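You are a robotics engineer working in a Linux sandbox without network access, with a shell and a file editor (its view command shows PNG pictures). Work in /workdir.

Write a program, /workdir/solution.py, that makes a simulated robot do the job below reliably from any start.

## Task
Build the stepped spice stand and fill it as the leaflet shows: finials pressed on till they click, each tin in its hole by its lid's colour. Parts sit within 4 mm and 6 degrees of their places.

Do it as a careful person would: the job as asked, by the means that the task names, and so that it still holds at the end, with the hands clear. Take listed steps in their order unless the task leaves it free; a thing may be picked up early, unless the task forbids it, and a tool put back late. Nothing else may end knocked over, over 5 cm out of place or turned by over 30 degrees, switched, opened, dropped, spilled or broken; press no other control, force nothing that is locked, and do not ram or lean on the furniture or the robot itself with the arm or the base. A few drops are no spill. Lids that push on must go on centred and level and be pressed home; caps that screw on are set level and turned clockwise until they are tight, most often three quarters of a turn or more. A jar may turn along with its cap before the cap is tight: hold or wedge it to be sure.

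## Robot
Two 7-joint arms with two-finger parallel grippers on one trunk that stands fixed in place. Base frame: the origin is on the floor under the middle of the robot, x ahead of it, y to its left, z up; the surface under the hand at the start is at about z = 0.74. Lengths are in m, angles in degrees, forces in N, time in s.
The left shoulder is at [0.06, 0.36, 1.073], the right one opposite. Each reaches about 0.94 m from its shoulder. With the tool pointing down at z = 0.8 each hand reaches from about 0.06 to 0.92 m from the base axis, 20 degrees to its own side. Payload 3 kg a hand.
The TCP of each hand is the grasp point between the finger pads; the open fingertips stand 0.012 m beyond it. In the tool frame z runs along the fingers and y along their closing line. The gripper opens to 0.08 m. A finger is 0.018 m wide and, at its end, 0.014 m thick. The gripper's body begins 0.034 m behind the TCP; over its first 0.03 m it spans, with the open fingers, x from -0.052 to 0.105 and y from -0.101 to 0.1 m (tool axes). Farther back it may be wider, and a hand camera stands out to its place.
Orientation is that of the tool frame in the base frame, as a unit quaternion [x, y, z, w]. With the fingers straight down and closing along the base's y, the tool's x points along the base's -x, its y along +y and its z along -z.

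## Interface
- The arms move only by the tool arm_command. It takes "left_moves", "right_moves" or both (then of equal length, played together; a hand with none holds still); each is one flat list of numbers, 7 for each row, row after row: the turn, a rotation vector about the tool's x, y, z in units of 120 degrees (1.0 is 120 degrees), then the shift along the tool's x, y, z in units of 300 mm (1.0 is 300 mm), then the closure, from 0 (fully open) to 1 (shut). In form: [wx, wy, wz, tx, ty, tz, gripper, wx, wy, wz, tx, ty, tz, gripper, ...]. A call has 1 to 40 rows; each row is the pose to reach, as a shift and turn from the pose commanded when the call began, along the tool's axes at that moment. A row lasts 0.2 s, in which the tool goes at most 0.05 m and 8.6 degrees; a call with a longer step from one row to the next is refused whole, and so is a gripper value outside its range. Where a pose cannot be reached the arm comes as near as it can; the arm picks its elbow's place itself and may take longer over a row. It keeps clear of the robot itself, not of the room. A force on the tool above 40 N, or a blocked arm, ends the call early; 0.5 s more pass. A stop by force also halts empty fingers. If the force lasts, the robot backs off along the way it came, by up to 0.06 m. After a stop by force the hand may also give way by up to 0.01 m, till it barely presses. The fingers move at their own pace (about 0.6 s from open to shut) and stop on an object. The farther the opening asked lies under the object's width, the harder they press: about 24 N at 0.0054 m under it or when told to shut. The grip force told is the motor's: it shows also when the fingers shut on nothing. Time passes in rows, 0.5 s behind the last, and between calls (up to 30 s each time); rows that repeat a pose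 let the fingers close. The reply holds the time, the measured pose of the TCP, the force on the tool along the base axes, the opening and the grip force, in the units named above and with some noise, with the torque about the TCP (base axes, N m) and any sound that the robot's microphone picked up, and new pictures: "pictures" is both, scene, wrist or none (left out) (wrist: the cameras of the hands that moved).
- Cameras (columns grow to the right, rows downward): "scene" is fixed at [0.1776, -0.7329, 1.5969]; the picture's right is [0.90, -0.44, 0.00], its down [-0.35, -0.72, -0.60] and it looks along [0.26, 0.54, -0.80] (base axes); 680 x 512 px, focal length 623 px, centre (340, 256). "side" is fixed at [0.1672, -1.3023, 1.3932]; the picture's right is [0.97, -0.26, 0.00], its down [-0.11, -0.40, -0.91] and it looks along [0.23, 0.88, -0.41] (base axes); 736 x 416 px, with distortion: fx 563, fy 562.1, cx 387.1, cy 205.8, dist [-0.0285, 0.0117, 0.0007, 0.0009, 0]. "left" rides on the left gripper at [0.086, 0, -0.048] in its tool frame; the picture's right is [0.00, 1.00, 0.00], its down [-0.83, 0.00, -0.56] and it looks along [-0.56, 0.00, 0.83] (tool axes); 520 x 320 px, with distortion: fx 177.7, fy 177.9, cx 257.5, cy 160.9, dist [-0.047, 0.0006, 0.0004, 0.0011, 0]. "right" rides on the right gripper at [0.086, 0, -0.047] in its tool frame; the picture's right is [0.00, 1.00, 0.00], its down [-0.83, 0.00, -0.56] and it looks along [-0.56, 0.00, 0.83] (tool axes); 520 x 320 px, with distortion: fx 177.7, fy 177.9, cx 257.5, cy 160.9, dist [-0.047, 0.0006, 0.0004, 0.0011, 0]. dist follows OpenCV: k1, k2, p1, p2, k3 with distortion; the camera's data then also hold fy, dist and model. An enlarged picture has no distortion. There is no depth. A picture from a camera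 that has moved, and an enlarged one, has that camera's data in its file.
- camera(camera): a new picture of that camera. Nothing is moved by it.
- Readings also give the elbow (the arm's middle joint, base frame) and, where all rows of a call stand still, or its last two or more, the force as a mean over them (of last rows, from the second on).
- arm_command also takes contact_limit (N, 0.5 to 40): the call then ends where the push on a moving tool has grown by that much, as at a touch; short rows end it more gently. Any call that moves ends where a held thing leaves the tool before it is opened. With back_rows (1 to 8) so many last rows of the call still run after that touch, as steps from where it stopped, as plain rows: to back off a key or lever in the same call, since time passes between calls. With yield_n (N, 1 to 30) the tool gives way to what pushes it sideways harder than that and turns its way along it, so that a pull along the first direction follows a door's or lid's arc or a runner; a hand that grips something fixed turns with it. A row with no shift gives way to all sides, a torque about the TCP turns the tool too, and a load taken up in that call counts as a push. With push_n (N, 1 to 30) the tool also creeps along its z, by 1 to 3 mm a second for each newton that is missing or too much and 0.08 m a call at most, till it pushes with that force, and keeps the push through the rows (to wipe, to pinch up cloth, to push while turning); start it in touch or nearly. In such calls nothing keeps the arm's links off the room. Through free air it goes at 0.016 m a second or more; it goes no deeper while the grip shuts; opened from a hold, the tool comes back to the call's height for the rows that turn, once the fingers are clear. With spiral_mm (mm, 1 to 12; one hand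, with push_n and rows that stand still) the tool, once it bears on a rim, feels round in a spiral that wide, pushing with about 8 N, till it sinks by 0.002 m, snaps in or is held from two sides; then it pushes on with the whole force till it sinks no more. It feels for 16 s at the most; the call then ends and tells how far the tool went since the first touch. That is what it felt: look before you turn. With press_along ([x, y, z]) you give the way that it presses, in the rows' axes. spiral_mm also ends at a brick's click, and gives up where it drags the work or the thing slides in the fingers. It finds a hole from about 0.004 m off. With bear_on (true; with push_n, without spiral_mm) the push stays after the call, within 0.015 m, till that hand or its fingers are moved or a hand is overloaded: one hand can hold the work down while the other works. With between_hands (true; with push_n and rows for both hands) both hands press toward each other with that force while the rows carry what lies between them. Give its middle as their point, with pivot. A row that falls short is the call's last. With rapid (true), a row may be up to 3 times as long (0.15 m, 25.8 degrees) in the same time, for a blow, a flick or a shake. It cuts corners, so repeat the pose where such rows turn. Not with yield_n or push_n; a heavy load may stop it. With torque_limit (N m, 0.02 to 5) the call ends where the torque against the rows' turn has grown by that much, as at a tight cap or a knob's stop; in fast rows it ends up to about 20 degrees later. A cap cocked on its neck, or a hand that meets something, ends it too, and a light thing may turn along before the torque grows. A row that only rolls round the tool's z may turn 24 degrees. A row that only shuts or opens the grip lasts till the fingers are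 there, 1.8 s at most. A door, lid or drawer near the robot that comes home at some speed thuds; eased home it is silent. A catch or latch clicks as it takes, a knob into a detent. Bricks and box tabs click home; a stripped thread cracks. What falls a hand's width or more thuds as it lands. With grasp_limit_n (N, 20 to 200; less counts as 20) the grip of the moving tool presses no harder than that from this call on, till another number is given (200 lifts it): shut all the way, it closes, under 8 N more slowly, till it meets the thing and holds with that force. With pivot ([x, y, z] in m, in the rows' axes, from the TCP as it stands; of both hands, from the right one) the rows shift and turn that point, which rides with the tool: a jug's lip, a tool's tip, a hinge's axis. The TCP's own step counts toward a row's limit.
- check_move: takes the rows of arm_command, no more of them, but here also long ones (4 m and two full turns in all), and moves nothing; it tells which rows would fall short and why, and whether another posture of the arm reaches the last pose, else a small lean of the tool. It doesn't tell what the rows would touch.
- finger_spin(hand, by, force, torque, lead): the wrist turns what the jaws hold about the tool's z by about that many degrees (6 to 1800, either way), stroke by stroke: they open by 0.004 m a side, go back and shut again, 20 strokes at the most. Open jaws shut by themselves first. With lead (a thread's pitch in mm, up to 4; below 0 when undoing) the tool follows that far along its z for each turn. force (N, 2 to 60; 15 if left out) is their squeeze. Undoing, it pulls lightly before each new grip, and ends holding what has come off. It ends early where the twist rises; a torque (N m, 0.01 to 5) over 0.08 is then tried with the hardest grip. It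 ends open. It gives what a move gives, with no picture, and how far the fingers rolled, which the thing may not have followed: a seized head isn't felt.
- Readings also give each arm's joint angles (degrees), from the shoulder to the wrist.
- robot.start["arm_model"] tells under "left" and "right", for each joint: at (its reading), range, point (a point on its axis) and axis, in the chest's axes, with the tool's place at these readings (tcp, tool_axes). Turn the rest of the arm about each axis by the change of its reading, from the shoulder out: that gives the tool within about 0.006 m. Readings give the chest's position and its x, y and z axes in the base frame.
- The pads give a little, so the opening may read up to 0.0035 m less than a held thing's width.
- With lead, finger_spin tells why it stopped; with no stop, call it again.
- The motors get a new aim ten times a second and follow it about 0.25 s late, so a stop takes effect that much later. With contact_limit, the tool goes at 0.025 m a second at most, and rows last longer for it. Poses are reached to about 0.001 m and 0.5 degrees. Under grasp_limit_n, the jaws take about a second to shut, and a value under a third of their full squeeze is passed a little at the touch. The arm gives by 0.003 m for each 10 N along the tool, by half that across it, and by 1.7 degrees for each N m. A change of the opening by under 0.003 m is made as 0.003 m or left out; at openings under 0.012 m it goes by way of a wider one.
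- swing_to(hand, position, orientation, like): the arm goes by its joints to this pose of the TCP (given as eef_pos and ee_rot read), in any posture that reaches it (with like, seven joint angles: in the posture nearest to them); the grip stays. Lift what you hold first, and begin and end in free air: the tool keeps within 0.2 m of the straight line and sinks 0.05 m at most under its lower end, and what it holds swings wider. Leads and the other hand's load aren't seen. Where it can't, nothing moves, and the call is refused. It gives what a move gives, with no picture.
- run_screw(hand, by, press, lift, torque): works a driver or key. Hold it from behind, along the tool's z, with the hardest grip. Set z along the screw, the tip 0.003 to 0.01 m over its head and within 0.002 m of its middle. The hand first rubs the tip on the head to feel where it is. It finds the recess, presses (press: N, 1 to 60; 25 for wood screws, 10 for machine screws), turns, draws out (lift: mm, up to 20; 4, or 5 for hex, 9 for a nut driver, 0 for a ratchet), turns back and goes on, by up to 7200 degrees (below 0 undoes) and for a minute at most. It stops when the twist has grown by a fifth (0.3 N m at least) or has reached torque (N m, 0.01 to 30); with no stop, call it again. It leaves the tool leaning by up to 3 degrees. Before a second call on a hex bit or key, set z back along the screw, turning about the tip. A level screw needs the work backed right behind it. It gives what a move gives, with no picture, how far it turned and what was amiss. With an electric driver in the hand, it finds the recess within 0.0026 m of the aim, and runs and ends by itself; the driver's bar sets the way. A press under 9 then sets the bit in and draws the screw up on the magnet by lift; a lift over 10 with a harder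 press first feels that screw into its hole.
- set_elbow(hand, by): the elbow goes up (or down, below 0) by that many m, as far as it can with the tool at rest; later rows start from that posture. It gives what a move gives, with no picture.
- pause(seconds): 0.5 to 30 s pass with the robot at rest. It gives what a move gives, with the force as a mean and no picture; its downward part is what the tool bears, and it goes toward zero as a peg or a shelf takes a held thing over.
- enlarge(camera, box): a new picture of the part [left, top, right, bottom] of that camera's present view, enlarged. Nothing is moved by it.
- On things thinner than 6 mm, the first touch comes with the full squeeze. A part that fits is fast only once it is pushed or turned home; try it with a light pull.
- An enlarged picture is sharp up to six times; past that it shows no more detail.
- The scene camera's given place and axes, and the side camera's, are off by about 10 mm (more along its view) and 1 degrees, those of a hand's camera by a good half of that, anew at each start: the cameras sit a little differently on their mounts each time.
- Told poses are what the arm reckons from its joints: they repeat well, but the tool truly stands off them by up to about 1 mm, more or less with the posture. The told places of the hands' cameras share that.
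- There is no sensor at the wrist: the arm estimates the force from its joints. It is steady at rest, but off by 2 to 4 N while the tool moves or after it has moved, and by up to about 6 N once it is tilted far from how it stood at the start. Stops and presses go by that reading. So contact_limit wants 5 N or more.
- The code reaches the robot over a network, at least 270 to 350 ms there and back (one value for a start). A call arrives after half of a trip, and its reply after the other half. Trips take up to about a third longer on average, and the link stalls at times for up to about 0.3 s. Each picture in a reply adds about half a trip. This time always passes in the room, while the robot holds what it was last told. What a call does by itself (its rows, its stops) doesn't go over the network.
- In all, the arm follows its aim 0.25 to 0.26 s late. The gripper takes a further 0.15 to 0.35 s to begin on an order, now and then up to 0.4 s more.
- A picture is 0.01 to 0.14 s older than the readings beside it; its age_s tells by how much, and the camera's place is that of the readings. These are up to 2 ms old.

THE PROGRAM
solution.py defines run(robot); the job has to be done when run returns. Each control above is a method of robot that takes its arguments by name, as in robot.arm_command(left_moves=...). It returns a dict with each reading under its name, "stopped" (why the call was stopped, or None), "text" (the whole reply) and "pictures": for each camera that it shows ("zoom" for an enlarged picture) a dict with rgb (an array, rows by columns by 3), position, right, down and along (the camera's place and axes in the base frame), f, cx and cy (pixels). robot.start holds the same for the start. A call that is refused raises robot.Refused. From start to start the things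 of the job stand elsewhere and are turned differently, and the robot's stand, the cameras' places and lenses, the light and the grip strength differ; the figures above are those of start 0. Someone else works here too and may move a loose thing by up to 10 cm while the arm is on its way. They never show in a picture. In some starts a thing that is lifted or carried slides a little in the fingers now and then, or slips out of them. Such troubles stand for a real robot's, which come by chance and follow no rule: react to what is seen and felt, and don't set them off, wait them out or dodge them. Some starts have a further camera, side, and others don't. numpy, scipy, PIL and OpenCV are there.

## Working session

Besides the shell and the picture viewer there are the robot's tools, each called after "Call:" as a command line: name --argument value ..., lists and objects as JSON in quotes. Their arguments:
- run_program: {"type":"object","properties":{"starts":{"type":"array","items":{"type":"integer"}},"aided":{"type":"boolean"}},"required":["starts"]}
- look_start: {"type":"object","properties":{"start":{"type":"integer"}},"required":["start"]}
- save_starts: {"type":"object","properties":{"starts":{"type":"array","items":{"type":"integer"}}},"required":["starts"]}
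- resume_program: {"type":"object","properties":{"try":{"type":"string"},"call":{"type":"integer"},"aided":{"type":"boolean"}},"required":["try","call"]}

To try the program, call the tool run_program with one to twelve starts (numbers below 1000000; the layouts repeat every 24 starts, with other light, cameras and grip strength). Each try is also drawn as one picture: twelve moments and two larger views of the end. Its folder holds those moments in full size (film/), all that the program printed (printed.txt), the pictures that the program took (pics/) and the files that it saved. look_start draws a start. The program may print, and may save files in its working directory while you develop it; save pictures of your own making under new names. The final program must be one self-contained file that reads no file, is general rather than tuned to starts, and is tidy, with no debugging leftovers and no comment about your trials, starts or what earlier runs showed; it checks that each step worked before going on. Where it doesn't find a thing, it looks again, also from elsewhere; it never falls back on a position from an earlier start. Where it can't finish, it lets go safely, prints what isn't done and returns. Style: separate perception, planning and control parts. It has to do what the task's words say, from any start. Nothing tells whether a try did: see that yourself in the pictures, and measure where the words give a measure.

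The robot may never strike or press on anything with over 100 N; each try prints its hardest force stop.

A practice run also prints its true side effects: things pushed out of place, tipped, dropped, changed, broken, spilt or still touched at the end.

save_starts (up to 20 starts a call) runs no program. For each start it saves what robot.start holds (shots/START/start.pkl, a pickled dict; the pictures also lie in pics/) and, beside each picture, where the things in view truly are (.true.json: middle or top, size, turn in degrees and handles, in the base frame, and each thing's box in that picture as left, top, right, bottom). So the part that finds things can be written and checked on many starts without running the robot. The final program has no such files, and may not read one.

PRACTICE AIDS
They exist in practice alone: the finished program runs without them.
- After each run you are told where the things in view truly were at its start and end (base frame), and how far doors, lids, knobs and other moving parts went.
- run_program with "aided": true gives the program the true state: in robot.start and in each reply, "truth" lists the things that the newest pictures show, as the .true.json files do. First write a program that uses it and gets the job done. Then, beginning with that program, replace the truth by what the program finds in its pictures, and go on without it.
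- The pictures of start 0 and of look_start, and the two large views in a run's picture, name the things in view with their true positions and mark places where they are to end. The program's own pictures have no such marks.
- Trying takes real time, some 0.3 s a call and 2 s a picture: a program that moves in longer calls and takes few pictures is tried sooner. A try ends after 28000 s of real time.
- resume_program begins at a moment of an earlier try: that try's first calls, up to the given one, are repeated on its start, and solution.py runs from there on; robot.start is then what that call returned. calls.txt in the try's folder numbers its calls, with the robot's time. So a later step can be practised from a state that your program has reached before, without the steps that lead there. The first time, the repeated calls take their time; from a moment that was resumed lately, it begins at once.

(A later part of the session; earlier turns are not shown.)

```bash
cd /workdir/dev; cat reg.py show.py trace.py; sed -n 118,150p src/40_planning.py
```

```text
"""reg.py out [pattern] : redo saved inspections in which something was missing"""
from show import *
import re,os,ast
def ortho(S):
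    for t in S.things: t.pose=frame(place_of(t.pose),Rotation.from_matrix(t.pose[:3,:3]).as_matrix())
def cases(pat):
    for d in sorted(sum((glob.glob('/workdir/runs/'+p) for p in pat.split(',')),[])):
        if not os.path.exists(d+'/trace.txt'): continue
        blank=0
        for l in open(d+'/trace.txt'):
            m=re.search(r'INSPECT \[(.*?)\] gone (\[.*?\]) new (\[.*\]) missing (\{.*\}) #(\d+)',l)
            if not m: continue
            new=ast.literal_eval(m[3]);miss=ast.literal_eval(m[4]);blank=0 if new or not miss else blank+1
            if new or (miss and blank<=1): yield os.path.basename(d),int(m[5]),np.array(m[1].split(),float),new,miss
def redo(run,i,spot,new):
    V=[dbg(run,k)[0] for k in range(i,i+3)];S=dbg(run,i)[1];ortho(S)
    for n,p,_ in new: S.things.remove(min((t for t in S.things if t.name==n),key=lambda t:norm(t.middle*1e3-p)))
    b=list(S.things);top=TopView(V,spot,(0.19,0.22))
    for sh in S.KIT: S.find(sh,top)
    S.name_tins(V)
    return V,S,[t for t in S.things if t not in b]
if __name__=='__main__':
    C=list(cases(sys.argv[2]));k,n=map(int,sys.argv[3].split('/')) if len(sys.argv)>3 else (0,1)
    with open(sys.argv[1],'w') as f:
        for run,i,spot,new,miss in C[k::n]:
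            t0=time.time();V,S,got=redo(run,i,spot,new)
            same=len(got)==len(new) and all(any(t.name==a and norm(t.middle*1e3-p)<4 for a,p,_ in new) for t in got)
            print(run,i,'same' if same else 'DIFF',f'{time.time()-t0:.0f}s',[(t.name,(t.middle*1e3).round().tolist(),round(lean_of(t.pose)),round(float(credit(t,V,S.things)),2)) for t in got],'' if same else ('was',new),miss or '',file=f,flush=True)
"""show.py run ids... : overlay of saved beliefs"""
from off import *
SH={s.name:s for s in(PLINTH,SIDE,RISER,RAIL,FINIAL,TIN,LEAFLET)}
def rundir(r): return sorted(glob.glob(f'/workdir/runs/{r}' if '_' in str(r) else f'/workdir/runs/*_start{r}'))[-1]
_C={}
def oldcast(r,cor):
    """casts for runs saved before they were measured"""
    if r not in _C:
        _C[r]=[];ids=sorted(int(p.split('/')[-1][:3]) for p in glob.glob(f'{rundir(r)}/dbg/*survey*'));G={}
        for i in ids: v,S=dbg(r,i);G.setdefault(v.eye.correction.tobytes(),[]).append(v)
        _C[r]=[(V[0].eye.correction,colour_cast(S.stand[0],V)) for V in G.values()]
    return next((c for k,c in _C[r] if np.allclose(k,cor)),(0.,0.,0.))
def dbg(r,i):
    d=pickle.load(open(glob.glob(f'{rundir(r)}/dbg/{int(i):03d}_*')[0],'rb'))
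    v=View.__new__(View);v.rgb=cv2.imdecode(d['jpg'],1);v.focal,v.centre,v.tool=d['f'],d['c'],d['tool'];v.eye=Eye(d['mount'],d['cor'],d.get('cast') or oldcast(r,d['cor']));v.gripper=gripper(v.tool,d['opening'],False)
    S=Scene();S.things=[Thing(SH[n],p,c) for n,p,c,_ in d['things']];S.stand=[t for t,q in zip(S.things,d['things']) if q[3]]
    if d['mat']: S.mat=Thing(Shape('mat','mat',180,boxes=d['mat'][0]/MM),d['mat'][1])
    return v,S
if __name__=='__main__':
    ims=[];r=sys.argv[1];args=sys.argv[2:]
    for a in args:
        if ':' in a: r,a=a.split(':')
        v,S=dbg(r,a.rstrip('r'));im=draw(v,[] if a.endswith('r') else S.things,1.5 if len(args)<5 else 1);cv2.putText(im,f'{r}:{a}',(4,14),0,.5,(255,255,0));ims.append(im)
    mont(ims,2 if len(args)<5 else 3,'/tmp/a.png')


# ---- development trace (not part of the final file) ----
import pickle, time, traceback, os
np.set_printoptions(precision=2,suppress=True,linewidth=200)
_log=open('trace.txt','w');_T=[0.0];_N=[0,0];_J=[None]
def say(*a): print(f'{_T[0]:6.1f} c{_N[0]}',*a,file=_log,flush=True)
def tw(T): return np.r_[place_of(T)*1e3,turn_vector(T)]
class Spy:
    def __init__(s,r): s.r=r;s.start=r.start;s.Refused=r.Refused
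    def __getattr__(s,n):
        def f(**k):
            d=getattr(s.r,n)(**k);_N[0]+=1;_T[0]=d.get('t',_T[0])
            if n=='check_move':
                if 'short' in d['text']: say('   check',d['text'][-200:])
            elif n!='enlarge':
                a=k.get('hand') or('left' if 'left_moves' in k else 'right');m=k.get(a+'_moves',[0]*7)
                extra=[l for l in d['text'].splitlines() if not l.startswith(("t:","left_","right_","chest")) and "joints allow" not in l]
                say('  ',n[:3],a[0],len(m)//7,(np.array(m[-4:-1])*300).round(1),{x:y for x,y in k.items() if 'moves' not in x} or '','->',np.array(d.get(a+'_eef_pos',[0]))*1e3,'F',d.get(a+'_wrist_force'),'w',d.get(a+'_gripper_width'),d.get(a+'_grip_force'),'q',[round(x) for x in d.get(a+'_joint angles',[])],*[l.replace('the force on the tool changed by as much as was asked','LIM').split('; the commanded')[0] for l in extra])
            return d
        return f
SH={s.name:s for s in(PLINTH,SIDE,RISER,RAIL,FINIAL,TIN,LEAFLET)}
_V=[]
def snap(tag,views=None):
    """save the newest view with the present beliefs"""
    j=_J[0];os.makedirs('dbg',exist_ok=True)
    for v in views or _V[-1:]:
        _N[1]+=1
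        pickle.dump(dict(jpg=cv2.imencode('.png',v.rgb)[1],f=v.focal,c=v.centre,tool=v.tool,mount=v.eye.mount,cor=v.eye.correction,cast=v.eye.cast,casts={n:h.eye.cast for n,h in j.hands.items()},opening=v.opening,things=[(t.shape.name,t.pose,t.colour,t in j.scene.stand) for t in j.scene.things],eyes={n:(h.eye.mount,h.eye.correction) for n,h in j.hands.items()},out=j.out,mat=j.scene.mat and (j.scene.mat.shape.boxes,j.scene.mat.pose)),open(f'dbg/{_N[1]:03d}_{tag}.pkl','wb'))
def hook(cls,name,after=None,before=None):
    f=getattr(cls,name)
    def g(s,*a,**k):
        b=before(s,*a) if before else None
        try: r=f(s,*a,**k)
        except Trouble as e:
            if not hasattr(e,'told'): e.told=1;say('TROUBLE',name,e);snap('trouble')
            raise
        if after: after(s,r,b,*a)
        return r
    setattr(cls,name,g)
def _look(s,v,b,*a): v.opening=s.opening;_V.append(v);del _V[:-30]
hook(Hand,'look',_look)
def _survey(s,r,b):
    say('SURVEY',{sh.name:s.scene.missing(sh) for sh in s.scene.KIT if s.scene.missing(sh)},*[np.r_[tw(h.eye.correction),h.eye.cast[:2]] for h in s.hands.values()],'cpu',round(time.process_time()));snap('survey',_V)
hook(Job,'survey',_survey)
def _off(s,seat,t):
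    g=seat.goal(s.plinth);return tw(inverse(g)@nearest_alike(t.pose,t.shape,g))
def _last(t): return _V[-2:] if t.shape.high[1]>.1 else _V[-1:]
def _sight(s,r,b,hand,seat,*a):
    t=hand.load.thing;g=seat.goal(s.plinth)
    say('sight',seat.name,'slid',tw(hand.load.pose@inverse(b[0])),'stand',tw(inverse(b[1])@s.plinth.pose)[[0,1,2,5]],'goal',tw(inverse(b[2])@g)[[0,1,2,5]],'off',_off(s,seat,t),'cr',round(credit(t,_last(t),s.scene.things),2),round(edge_support(s.scene.stand,_last(t),s.scene.things)[0],2),f'#{_N[1]+1}');snap('sight',_last(t))
hook(Job,'sight',_sight,lambda s,h,seat,*a:(h.load.pose,s.plinth.pose,seat.goal(s.plinth)))
def _take(s,r,b,plan,*a):
    t=plan.thing;say('TOOK',t.name,'moved',tw(inverse(b)@t.pose),'cr',round(credit(t,_last(t),s.scene.things),2),tin_tint(t,_V[-1:],s.scene.things) if t.shape is TIN else '',f'#{_N[1]+1}');snap('take',_last(t))
hook(Job,'take',_take,lambda s,p,*a:(say('TAKE',p.thing.name,p.arm.name,round(p.cost,1),place_of(p.grip.pose)*1e3,'at',p.thing.middle*1e3,'lean',round(lean_of(p.thing.pose)),*[round(heading_of(x@FINGERS_DOWN)) for x in(p.take,p.leave)]),p.thing.pose)[1])
def _seated(s,r,b,hand,seat,t):
    say('SEATED',seat.name,r,_off(s,seat,t),round(credit(t,_last(t),s.scene.things),2),f'#{_N[1]+1}','cpu',round(time.process_time()));snap('seated',_last(t))
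hook(Job,'seated',_seated)
_S=[None]
hook(Job,'insert',lambda s,r,b,hand,seat,*a:say('INSERTED',seat.name,_off(s,seat,hand.load.thing)),lambda s,h,seat,*a:_S.__setitem__(0,seat))
hook(Hand,'feel_in',lambda h,r,b,*a:say('FELT',_S[0].name,b,'->',_off(_J[0],_S[0],h.load.thing)),lambda h,*a:_off(_J[0],_S[0],h.load.thing))
def _insp(s,r,b,spot):
    say('INSPECT',np.array(spot[:2]),'gone',[t.name for t in b if t not in s.scene.things],'new',[(t.name,(t.middle*1e3).round().tolist(),round(lean_of(t.pose))) for t in s.scene.things if t not in b],'missing',{sh.name:s.scene.missing(sh) for sh in s.scene.KIT if s.scene.missing(sh)},f'#{_N[1]+1}');snap('inspect',_V[-3:])
hook(Job,'inspect',_insp,lambda s,*a:list(s.scene.things))
hook(Job,'press',lambda s,r,b,h,*a:say('PRESSED',h.clicked));hook(Job,'bring');hook(Job,'rehearse',lambda s,r,b,p:r or say('SHUNNED',p.thing.name,p.arm.name,len(p.arm.shunned),tw(p.take),tw(p.leave)));hook(Hand,'untangle',lambda h,*a:say('UNTANGLED',tw(h.pose)));hook(Job,'check_tins',lambda s,*a:say('CHECK',np.array([credit(x.thing,_V[-3:],s.scene.things) for x in s.seats[9:] if x.thing]),np.array([norm(_off(s,x,x.thing)[:3]) for x in s.seats[9:] if x.thing]).round(1)));hook(Job,'roll',lambda s,r,b,p:say('ROLLED',p.thing.name,p.arm.name,tw(p.take),tw(p.leave)[:3]));hook(Job,'set_down',lambda s,*a:say('SETDOWN'))
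def run(robot):
    j=_J[0]=Job(Spy(robot))
    try: j.run()
    except Exception as e: say(traceback.format_exc());print('EXC',repr(e))
    say('END',sum(s.thing is not None for s in j.seats));print('seated',sum(s.thing is not None for s in j.seats),'t',_T[0],'cpu',round(time.process_time()))
    ],
    # through two of its holes
    RAIL: [Grip.at((0, y, 14.2), 0, 66, 6, abs(y) / 25) for y in (0, -51, 51)],
    FINIAL: [
        # by its ball: from above, at a slant, or as it lies
        Grip.at((0, 0, FINIAL_BALL + 3), 0, 18.9, 6), Grip.at((-6.5, 0, FINIAL_BALL + 3), 0, 18.9, 6, 2, -45),
        *(Grip.at((0, 0, FINIAL_BALL + 4), 0, 18.9, 6, 3, tilt) for tilt in (-25, 30)),
        *(Grip.at((-4 * flip, 0, FINIAL_BALL), 0, 18.9, 5, 2, -90 * flip) for flip in BOTH),
    ],
    TIN: [
        # from above, at a slant to stand it up, or as it lies
        *(Grip.at((0, 0, z), 0, 36.6, 6, cost) for z, cost in ((64, 0), (70, 0.3), (77, 0.8))),
        *(Grip.at((x, 0, 65), 0, 36.6, 6, 2 - x / 9, -45) for x in (0, -9)),
        *(Grip.at((-6.5 * flip, 0, z), 0, 36.6, 5, 2 + abs(z - 40) / 30, -90 * flip)
          for z in (40, 14, 66, 4, 76) for flip in BOTH),
    ],
}
TOPPLING_GRIPS = [Grip.at((-22, y, RISER_HEIGHT / 2), 0, RISER_HEIGHT, 6, abs(y) / 30, -90, 90 * way)
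                  for y in (0, -50, 50, -100, 100) for way in BOTH]
RELEASE_GAP, ROLL_STROKE = 3 * MM, 32 * MM


class Arm:
    """What one arm can reach, and how its wrist winds on the way. It keeps away from the poses in `shunned`."""

    def __init__(self, name, chest):
        side = 1 if name == "left" else -1
        self.name, self.side, self.shoulder = name, side, np.array(chest) + (0.06, 0.36 * side, 0)
        self.at_ease, self.parked = tool_pose((0.45, 0.3 * side, 1.14), 0), tool_pose((0.36, 0.56 * side, 1.08), 0)
        self.shunned = []

    def stretch(self, pose):
        """How far the wrist stands from the shoulder."""
```

```bash
cd /workdir/dev; python3 show.py 056_start89 65r 66r 67r 110r 111r 112r 152 153 154
```

```text
(no output)
```

View /tmp/a.png

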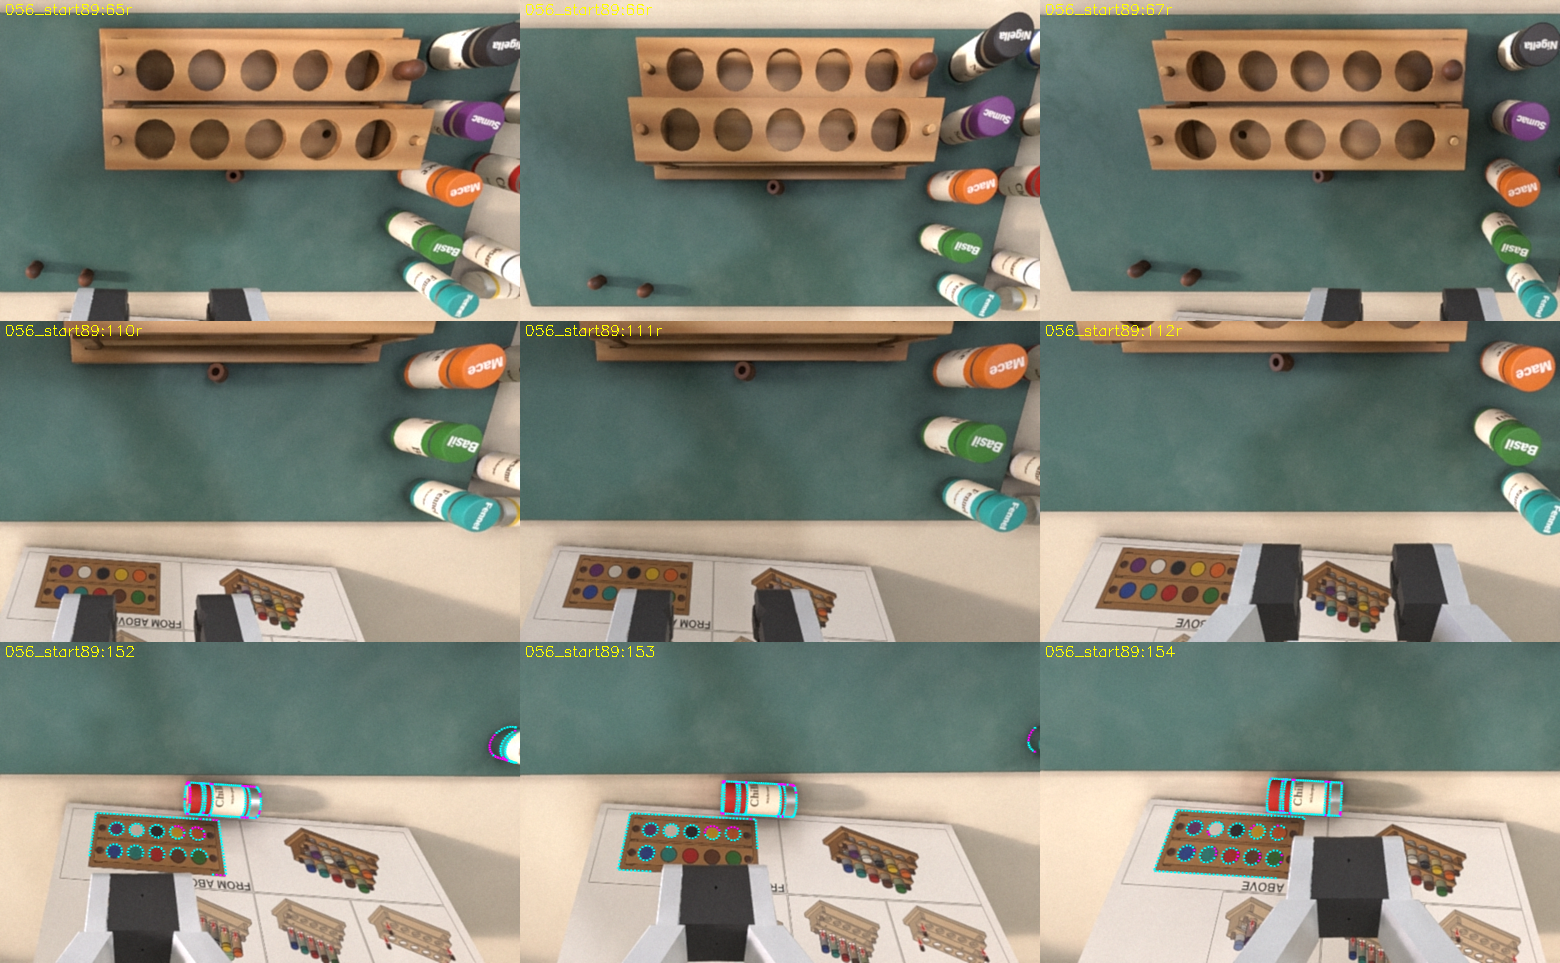

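```bash
cd /workdir; for s in 91 92; do grep -v " arm " runs/056_start$s/trace.txt | head -30 | cut -c1-220; echo; done; for s in 87 90; do grep -v " arm " runs/056_start$s/trace.txt | tail -22 | cut -c1-220; echo; done; grep -h CHECK runs/056_start*/trace.txt | cut -c1-200
```

```text
  66.0 c38 SURVEY {'finial': 1} [ 5.16  2.82 -3.74 -0.17 -0.22  0.13  0.01 -0.02] [ 4.05  2.37 -9.14  0.17  0.43 -0.07  0.    0.  ] cpu 41
 104.0 c44 INSPECT [0.51 0.28] gone [] new [] missing {'finial': 1} #20
 119.0 c50 INSPECT [0.43 0.26] gone [] new [] missing {'finial': 1} #23
 133.7 c56 INSPECT [0.68 0.26] gone [] new [] missing {'finial': 1} #26
 149.0 c62 INSPECT [0.43 0.48] gone [] new [] missing {'finial': 1} #29
 159.2 c68 INSPECT [0.68 0.48] gone [] new [] missing {'finial': 1} #32
 171.3 c74 INSPECT [ 0.43 -0.  ] gone [] new [] missing {'finial': 1} #35
 183.7 c80 INSPECT [ 0.68 -0.  ] gone [] new [('finial', [509.0, -161.0, 768.0], 88)] missing {} #38
 183.7 c82 TAKE stepped side left 4.0 [12.  0. 66.] at [ 448.26 -224.71  798.81] lean 0 0 0
 206.9 c86 TOOK stepped side moved [ 0.47  0.62 -0.04  0.17 -0.27  0.05] cr 0.8  #41
 210.7 c88 sight left side slid [-0.04 -0.17 -0.17 -0.47 -0.02 -0.21] stand [ 0.42 -0.2  -0.09  0.06] goal [ 0.27 -0.2  -0.05  0.06] off [-0.1   1.02 37.04  0.5  -0.08 -0.05] cr 0.67 0.89 #42
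 212.8 c90 sight left side slid [ 0.11 -0.    0.04 -0.21 -0.07 -0.24] stand [ 0.02 -0.16  0.02  0.04] goal [-0.09 -0.16  0.01  0.04] off [ 0.64  0.43 16.82  0.23 -0.34  0.16] cr 0.73 0.89 #43
 216.2 c91 INSERTED left side [ 0.23  0.04 -0.02  0.06  0.06  0.11]
 219.8 c94 SEATED left side True [ 0.44 -0.3  -0.4   0.02  0.05 -0.07] 0.67 #44 cpu 88
 219.8 c94 TROUBLE bring no way to take the finial
 236.5 c101 INSPECT [ 0.51 -0.16] gone [] new [] missing {} #46
 236.5 c101 TROUBLE bring no way to take the finial
 250.2 c107 INSPECT [ 0.51 -0.16] gone ['finial'] new [] missing {'finial': 1} #50
 268.3 c113 INSPECT [ 0.43 -0.26] gone [] new [] missing {'finial': 1} #53
 284.0 c119 INSPECT [ 0.43 -0.  ] gone [] new [] missing {'finial': 1} #56
 297.8 c125 INSPECT [ 0.68 -0.26] gone [] new [('finial', [708.0, -249.0, 763.0], 0)] missing {} #59
 297.8 c127 TAKE stepped side right 1.2 [12.  0. 66.] at [ 448.06 -274.58  799.21] lean 0 0 0
 318.0 c131 TOOK stepped side moved [ 0.12 -0.07 -0.23  0.05 -0.01 -0.14] cr 0.74  #62
 320.4 c133 sight right side slid [-0.18 -0.1   0.12 -0.61  0.45 -0.08] stand [-0.2  -0.74  0.17  0.12] goal [ 0.09 -0.74  0.19  0.12] off [-0.17  1.09 36.91  0.62  0.28  0.21] cr 0.59 0.86 #63
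 322.6 c135 sight right side slid [ 0.2  -0.1  -0.3  -0.07 -0.5  -0.19] stand [ 0.38  0.01  0.01 -0.02] goal [ 0.33  0.01  0.01 -0.02] off [ 0.34 -0.43 17.23  0.2  -0.4   0.45] cr 0.61 0.83 #64
 326.8 c137 FELT right side [ 0.66  0.5  10.76  0.11 -0.01 -0.08] -> [ 0.42  0.52  0.01  0.11 -0.24 -0.19]
 326.8 c137 INSERTED right side [ 0.42  0.52  0.01  0.11 -0.24 -0.19]
 330.7 c140 SEATED right side True [ 0.63  0.12 -0.29  0.11 -0.07 -0.07] 0.55 #65 cpu 134
 330.7 c142 TAKE riser block right 1.6 [ 0.  0. 23.] at [ 533.55 -354.37  768.74] lean 0 0 90
 340.9 c147 TOOK riser block moved [ 0.16  0.22 -0.32 -0.09  0.19 -0.  ] cr 0.97  #66

  66.1 c38 SURVEY {'finial': 1} [ 1.79 -0.91 -9.25 -0.08 -0.3   0.34 -0.01 -0.05] [-1.33 -3.07  1.69  0.23 -0.49  0.33 -0.02 -0.01] cpu 39
 104.0 c44 INSPECT [0.54 0.29] gone [] new [] missing {'finial': 1} #20
 118.5 c50 INSPECT [0.46 0.27] gone [] new [] missing {'finial': 1} #23
 132.2 c56 INSPECT [0.71 0.27] gone [] new [] missing {'finial': 1} #26
 148.8 c62 INSPECT [0.46 0.49] gone [] new [] missing {'finial': 1} #29
 161.2 c68 INSPECT [0.71 0.49] gone [] new [] missing {'finial': 1} #32
 173.5 c74 INSPECT [0.46 0.01] gone [] new [] missing {'finial': 1} #35
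 188.4 c80 INSPECT [0.71 0.01] gone [] new [('finial', [541.0, -147.0, 768.0], 87)] missing {} #38
 188.4 c82 TAKE stepped side left 4.0 [12.  0. 66.] at [ 480.63 -210.86  798.83] lean 0 1 0
 213.7 c86 TOOK stepped side moved [ 0.82  0.98 -0.27  0.1  -0.1   0.14] cr 0.78  #41
 217.4 c88 sight left side slid [-0.31 -0.35 -0.42 -0.41 -0.26  0.09] stand [0.8  0.41 0.12 0.15] goal [0.44 0.41 0.14 0.15] off [ 0.02 -0.38 37.01  0.34 -0.38 -0.11] cr 0.68 0.89 #42
 219.5 c90 sight left side slid [ 0.14 -0.13 -0.22  0.32 -0.14 -0.14] stand [-0.18 -0.09  0.23  0.02] goal [-0.22 -0.09  0.28  0.02] off [ 0.35 -0.72 17.08 -0.26 -0.23 -0.05] cr 0.66 0.87 #43
 222.9 c91 INSERTED left side [-0.27 -0.68  0.31  0.17 -0.07 -0.14]
 226.4 c94 SEATED left side True [ 0.09 -0.07  0.12  0.05  0.18  0.2 ] 0.65 #44 cpu 91
 226.4 c94 TROUBLE bring no way to take the finial
 243.7 c101 INSPECT [ 0.54 -0.15] gone [] new [] missing {} #46
 243.7 c101 TROUBLE bring no way to take the finial
 257.4 c107 INSPECT [ 0.54 -0.15] gone ['finial'] new [] missing {'finial': 1} #50
 278.8 c113 INSPECT [ 0.46 -0.25] gone [] new [] missing {'finial': 1} #53
 297.9 c119 INSPECT [0.46 0.01] gone [] new [] missing {'finial': 1} #56
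 313.5 c125 INSPECT [ 0.71 -0.25] gone [] new [('finial', [748.0, -297.0, 764.0], 0)] missing {} #59
 313.5 c127 TAKE stepped side right 1.2 [12.  0. 66.] at [ 481.11 -260.66  799.52] lean 0 1 1
 325.3 c131 TOOK stepped side moved [-0.15  0.22 -0.2   0.1   0.04  0.06] cr 0.78  #62
 327.8 c133 sight right side slid [ 0.77 -0.69 -0.29 -0.87 -0.12  0.08] stand [ 0.01 -0.15 -0.11 -0.04] goal [-0.09 -0.15 -0.06 -0.04] off [-0.25  0.73 37.78  0.92 -0.26  0.01] cr 0.65 0.88 #63
 329.9 c135 sight right side slid [ 0.08 -0.05 -0.24  0.27 -0.44 -0.4 ] stand [-0.01  0.16 -0.14 -0.04] goal [-0.1   0.16 -0.12 -0.04] off [ 0.45 -0.59 16.91 -0.09 -0.65  0.48] cr 0.65 0.87 #64
 333.4 c136 INSERTED right side [ 0.65  0.54  1.6  -0.13 -0.1  -0.03]
 337.1 c139 SEATED right side True [-0.41  0.34  0.22  0.13  0.2  -0.21] 0.63 #65 cpu 139
 337.1 c141 TAKE riser block right 2.7 [ 0.  0. 23.] at [ 575.49 -402.31  769.15] lean 6 -41 91
 348.2 c146 TOOK riser block moved [-0.09 -0.62 -0.88 -0.25  0.04  0.19] cr 0.98  #66
 354.6 c150 sight riser slid [ 1.89 -0.65 -0.09 -0.06  0.24  0.03] stand [ 0.31  0.   -0.    0.04] goal [ 0.31  0.02 -0.    0.04] off [-0.   -2.26 89.93 -0.43  0.14 -0.33] cr 0.96 0.99 #68

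 639.3 c335 SETDOWN
 639.3 c337 TAKE white tin left 5.6 [ 0.  0. 77.] at [619.82 277.85 791.82] lean 0 -59 -43
 648.5 c341 TOOK white tin moved [ 0.08 -0.28  0.17 -0.39 -0.05 -0.18] cr 0.74 [ 0.03 -0.07  4.78] #109
 655.5 c344 sight white tin slid [ 0.23  0.67 -1.2  -0.1  -0.62 -0.  ] stand [-0.19  0.66  0.72 -0.16] goal [-0.35  0.22  0.79 -0.16] off [ 1.13  0.68 64.57 -0.27 -0.3  -0.  ] cr 0.59 0.54 #110
 657.9 c346 sight white tin slid [-1.21 -0.05  1.31 -0.12  0.51  0.  ] stand [ 0.12 -0.14  0.14  0.  ] goal [0.11 0.02 0.16 0.  ] off [-1.07 -0.41 42.38  0.46  0.47 -0.  ] cr 0.62 0.5 #111
 662.2 c347 INSERTED white tin [-0.19  0.35 11.74  0.    0.16 -0.  ]
 665.3 c350 SEATED white tin True [-1.02  1.06 -0.37  0.6   0.17  0.  ] 0.67 #112 cpu 97
 665.3 c352 TAKE purple tin left 5.1 [ 0.  0. 77.] at [498.27 201.1  792.74] lean 0 -60 -43
 676.5 c356 TOOK purple tin moved [ 0.09 -0.12 -0.98  0.21  0.1   0.06] cr 0.66 [0.48 0.48 3.96] #113
 684.1 c359 sight purple tin slid [-1.52  0.71  0.19  0.25  0.58  0.  ] stand [ 0.01  0.09  0.16 -0.05] goal [ 0.01 -0.24  0.28 -0.05] off [-0.36  0.11 63.35  0.32  0.79 -0.  ] cr 0.77 0.54 #114
 686.4 c361 sight purple tin slid [ 0.03  0.09  0.04 -0.01 -0.12 -0.  ] stand [ 0.2  -0.14  0.11 -0.06] goal [ 0.07 -0.07  0.16 -0.06] off [-0.99  0.45 44.05 -0.01 -0.03 -0.  ] cr 0.7 0.54 #115
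 690.8 c362 INSERTED purple tin [ 0.28  0.59 11.81 -0.06 -0.02 -0.  ]
 694.1 c365 SEATED purple tin True [-0.47  0.43 -0.46  0.02 -0.09  0.  ] 0.62 #116 cpu 100
 702.0 c371 INSPECT [ 0.49 -0.01] gone [] new [] missing {} #117
 702.0 c371 CHECK [0.61 0.52 0.6  0.61 0.71 0.57 0.6  0.59 0.65] [1.8 2.3 1.2 1.1 1.5 0.8 0.7 2.1 1. ]
 719.6 c377 INSPECT [ 0.49 -0.01] gone [] new [] missing {'tin': 1} #120
 747.6 c383 INSPECT [0.46 0.01] gone [] new [] missing {'tin': 1} #123
 776.2 c389 INSPECT [0.71 0.01] gone [] new [] missing {'tin': 1} #126
 800.2 c396 INSPECT [ 0.46 -0.25] gone [] new [('black tin', [459.0, -10.0, 812.0], 0)] missing {} #129
 808.0 c402 INSPECT [ 0.49 -0.01] gone [] new [] missing {} #132
 808.0 c402 CHECK [0.82 0.77 0.82 0.81 0.86 0.76 0.73 0.7  0.7  0.8 ] [2.  2.3 1.5 1.1 1.8 1.  0.6 2.2 1.9 1.2]
 814.6 c403 END 19

 591.5 c326 INSERTED black tin [ 0.26 -0.07 11.38  0.03 -0.1  -0.  ]
 594.8 c329 SEATED black tin True [ 0.14  0.1  -1.58  0.15 -0.16  0.  ] 0.72 #103 cpu 64
 594.8 c331 TAKE white tin left 5.1 [ 0.  0. 77.] at [538.45 202.35 790.17] lean 0 -60 -136
 607.0 c335 TOOK white tin moved [ 0.14 -0.1   0.88 -0.07  0.12  0.06] cr 0.74 [ 0.09 -0.13  4.98] #104
 614.2 c338 sight white tin slid [-1.21 -0.09  0.31  0.41  0.35 -0.  ] stand [ 0.03 -0.46  0.06 -0.21] goal [ 0.06 -0.22  0.01 -0.21] off [-0.59  0.76 63.87  0.35  0.21  0.  ] cr 0.51 0.58 #105
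 616.5 c340 sight white tin slid [-0.2   0.01  0.15  0.03 -0.17 -0.  ] stand [ 0.    0.03 -0.12  0.01] goal [ 0.35  0.09 -0.17  0.01] off [ 0.02  0.38 44.   -0.35 -0.09  0.  ] cr 0.46 0.59 #106
 620.8 c342 FELT white tin [ 0.06 -0.2  36.73 -0.24 -0.07  0.  ] -> [ 0.03 -0.34 24.23 -0.24 -0.07  0.  ]
 622.6 c343 INSERTED white tin [-0.21 -0.38 12.23 -0.24 -0.07  0.  ]
 625.9 c346 SEATED white tin True [ 0.51  0.62 -1.17  0.34 -0.67  0.  ] 0.51 #107 cpu 68
 625.9 c348 TAKE purple tin left 4.8 [ 0.  0. 77.] at [402.9  135.37 792.42] lean 0 -75 -136
 637.5 c352 TOOK purple tin moved [-0.11 -0.41 -1.17 -0.09 -0.2  -0.06] cr 0.69 [0.51 0.41 4.1 ] #108
 644.8 c355 sight purple tin slid [-1.38 -0.27  0.76 -0.41  0.48  0.  ] stand [ 0.46 -0.11 -0.25 -0.44] goal [-0.86 -0.22 -0.31 -0.44] off [ 1.37  0.16 63.55  0.01 -0.81 -0.  ] cr 0.74 0.59 #109
 647.0 c357 sight purple tin slid [-0.19 -0.03  0.13 -0.14 -0.06  0.  ] stand [ 0.07  0.06  0.12 -0.03] goal [ 0.41  0.02  0.1  -0.03] off [ 0.09 -0.01 44.24 -0.53 -0.02  0.  ] cr 0.67 0.63 #110
 651.9 c358 INSERTED purple tin [-0.14 -0.06  4.2   0.05 -0.06  0.  ]
 655.1 c361 SEATED purple tin True [-0.04  0.93 -1.    0.27 -0.12 -0.  ] 0.69 #111 cpu 71
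 665.1 c367 INSPECT [ 0.39 -0.08] gone [] new [] missing {} #112
 665.1 c367 CHECK [0.58 0.52 0.58 0.61 0.69 0.66 0.57 0.61 0.65] [1.4 1.8 1.5 2.2 0.9 1.  1.4 2.3 1.8]
 682.9 c373 INSPECT [ 0.39 -0.08] gone [] new [] missing {'tin': 1} #115
 717.1 c379 INSPECT [ 0.36 -0.06] gone [] new [('black tin', [357.0, -79.0, 811.0], 0)] missing {} #118
 732.4 c385 INSPECT [ 0.39 -0.08] gone [] new [] missing {} #121
 732.4 c385 CHECK [0.59 0.5  0.6  0.6  0.67 0.69 0.57 0.5  0.61 0.63] [1.3 1.8 1.8 2.3 1.1 0.8 1.3 1.8 2.4 2.3]
 746.1 c386 END 19

 676.7 c353 CHECK [0.8  0.77 0.85 0.83 0.9  0.8  0.69 0.69 0.68 0.86] [1.3 1.  1.4 1.4 1.5 1.  2.9 2.4 2.  2. ]
 634.6 c338 CHECK [0.85 0.75 0.88 0.87 0.9  0.8  0.66 0.74 0.7  0.86] [0.5 0.8 1.9 0.6 0.6 0.8 2.2 2.2 1.2 1.4]
 697.6 c364 CHECK [0.71 0.67 0.7  0.68 0.74 0.68 0.62 0.53 0.62 0.67] [1.9 0.9 1.2 1.1 1.3 1.4 2.6 2.8 1.8 1.3]
 771.3 c407 CHECK [0.88 0.82 0.88 0.84 0.89 0.86 0.79 0.77 0.72 0.87] [1.9 1.4 1.4 2.  1.4 1.7 0.9 0.9 1.  0.7]
 702.0 c371 CHECK [0.61 0.52 0.6  0.61 0.71 0.57 0.6  0.59 0.65] [1.8 2.3 1.2 1.1 1.5 0.8 0.7 2.1 1. ]
 808.0 c402 CHECK [0.82 0.77 0.82 0.81 0.86 0.76 0.73 0.7  0.7  0.8 ] [2.  2.3 1.5 1.1 1.8 1.  0.6 2.2 1.9 1.2]
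 743.6 c395 CHECK [0.83 0.83 0.86 0.8  0.9  0.79 0.74 0.81 0.67 0.84] [0.3 0.4 0.7 0.4 1.1 0.9 0.7 2.  1.  0.9]
1894.7 c951 CHECK [0.89 0.83 0.89 0.93 0.82 0.75 0.79 0.76 0.83] [0.6 0.7 1.  0.9 1.  1.8 0.4 1.  0.5]
3059.3 c1554 CHECK [0.77 0.72 0.77 0.84 0.69 0.64 0.64 0.65 0.78] [1.  0.6 1.  0.9 1.1 1.8 1.1 0.7 0.5]
4341.8 c2186 CHECK [0.77 0.72 0.76 0.83 0.69 0.63 0.64 0.65 0.79] [1.2 0.7 1.2 0.8 1.2 2.  1.5 0.6 0.7]
 665.1 c367 CHECK [0.58 0.52 0.58 0.61 0.69 0.66 0.57 0.61 0.65] [1.4 1.8 1.5 2.2 0.9 1.  1.4 2.3 1.8]
 732.4 c385 CHECK [0.59 0.5  0.6  0.6  0.67 0.69 0.57 0.5  0.61 0.63] [1.3 1.8 1.8 2.3 1.1 0.8 1.3 1.8 2.4 2.3]
 837.5 c428 CHECK [0.79 0.73 0.83 0.77 0.86 0.75 0.69 0.76 0.65 0.82] [2.6 1.6 1.7 1.7 1.8 1.1 0.2 2.8 1.5 1.7]
 843.8 c426 CHECK [0.75 0.71 0.76 0.71 0.81 0.66 0.61 0.67 0.63 0.79] [0.2 0.7 0.3 0.6 0.6 1.5 0.9 1.6 0.8 1.3]
 829.4 c423 CHECK [0.74 0.65 0.76 0.74 0.78 0.7  0.62 0.56 0.6  0.72] [0.2 0.9 1.3 1.3 1.6 1.4 1.  0.7 1.8 2.1]
 625.5 c357 CHECK [0.87 0.73 0.82 0.8  0.89 0.83 0.65 0.67 0.68 0.78] [1.1 0.6 0.2 0.9 0.5 0.9 1.6 2.4 1.5 1.5]
```

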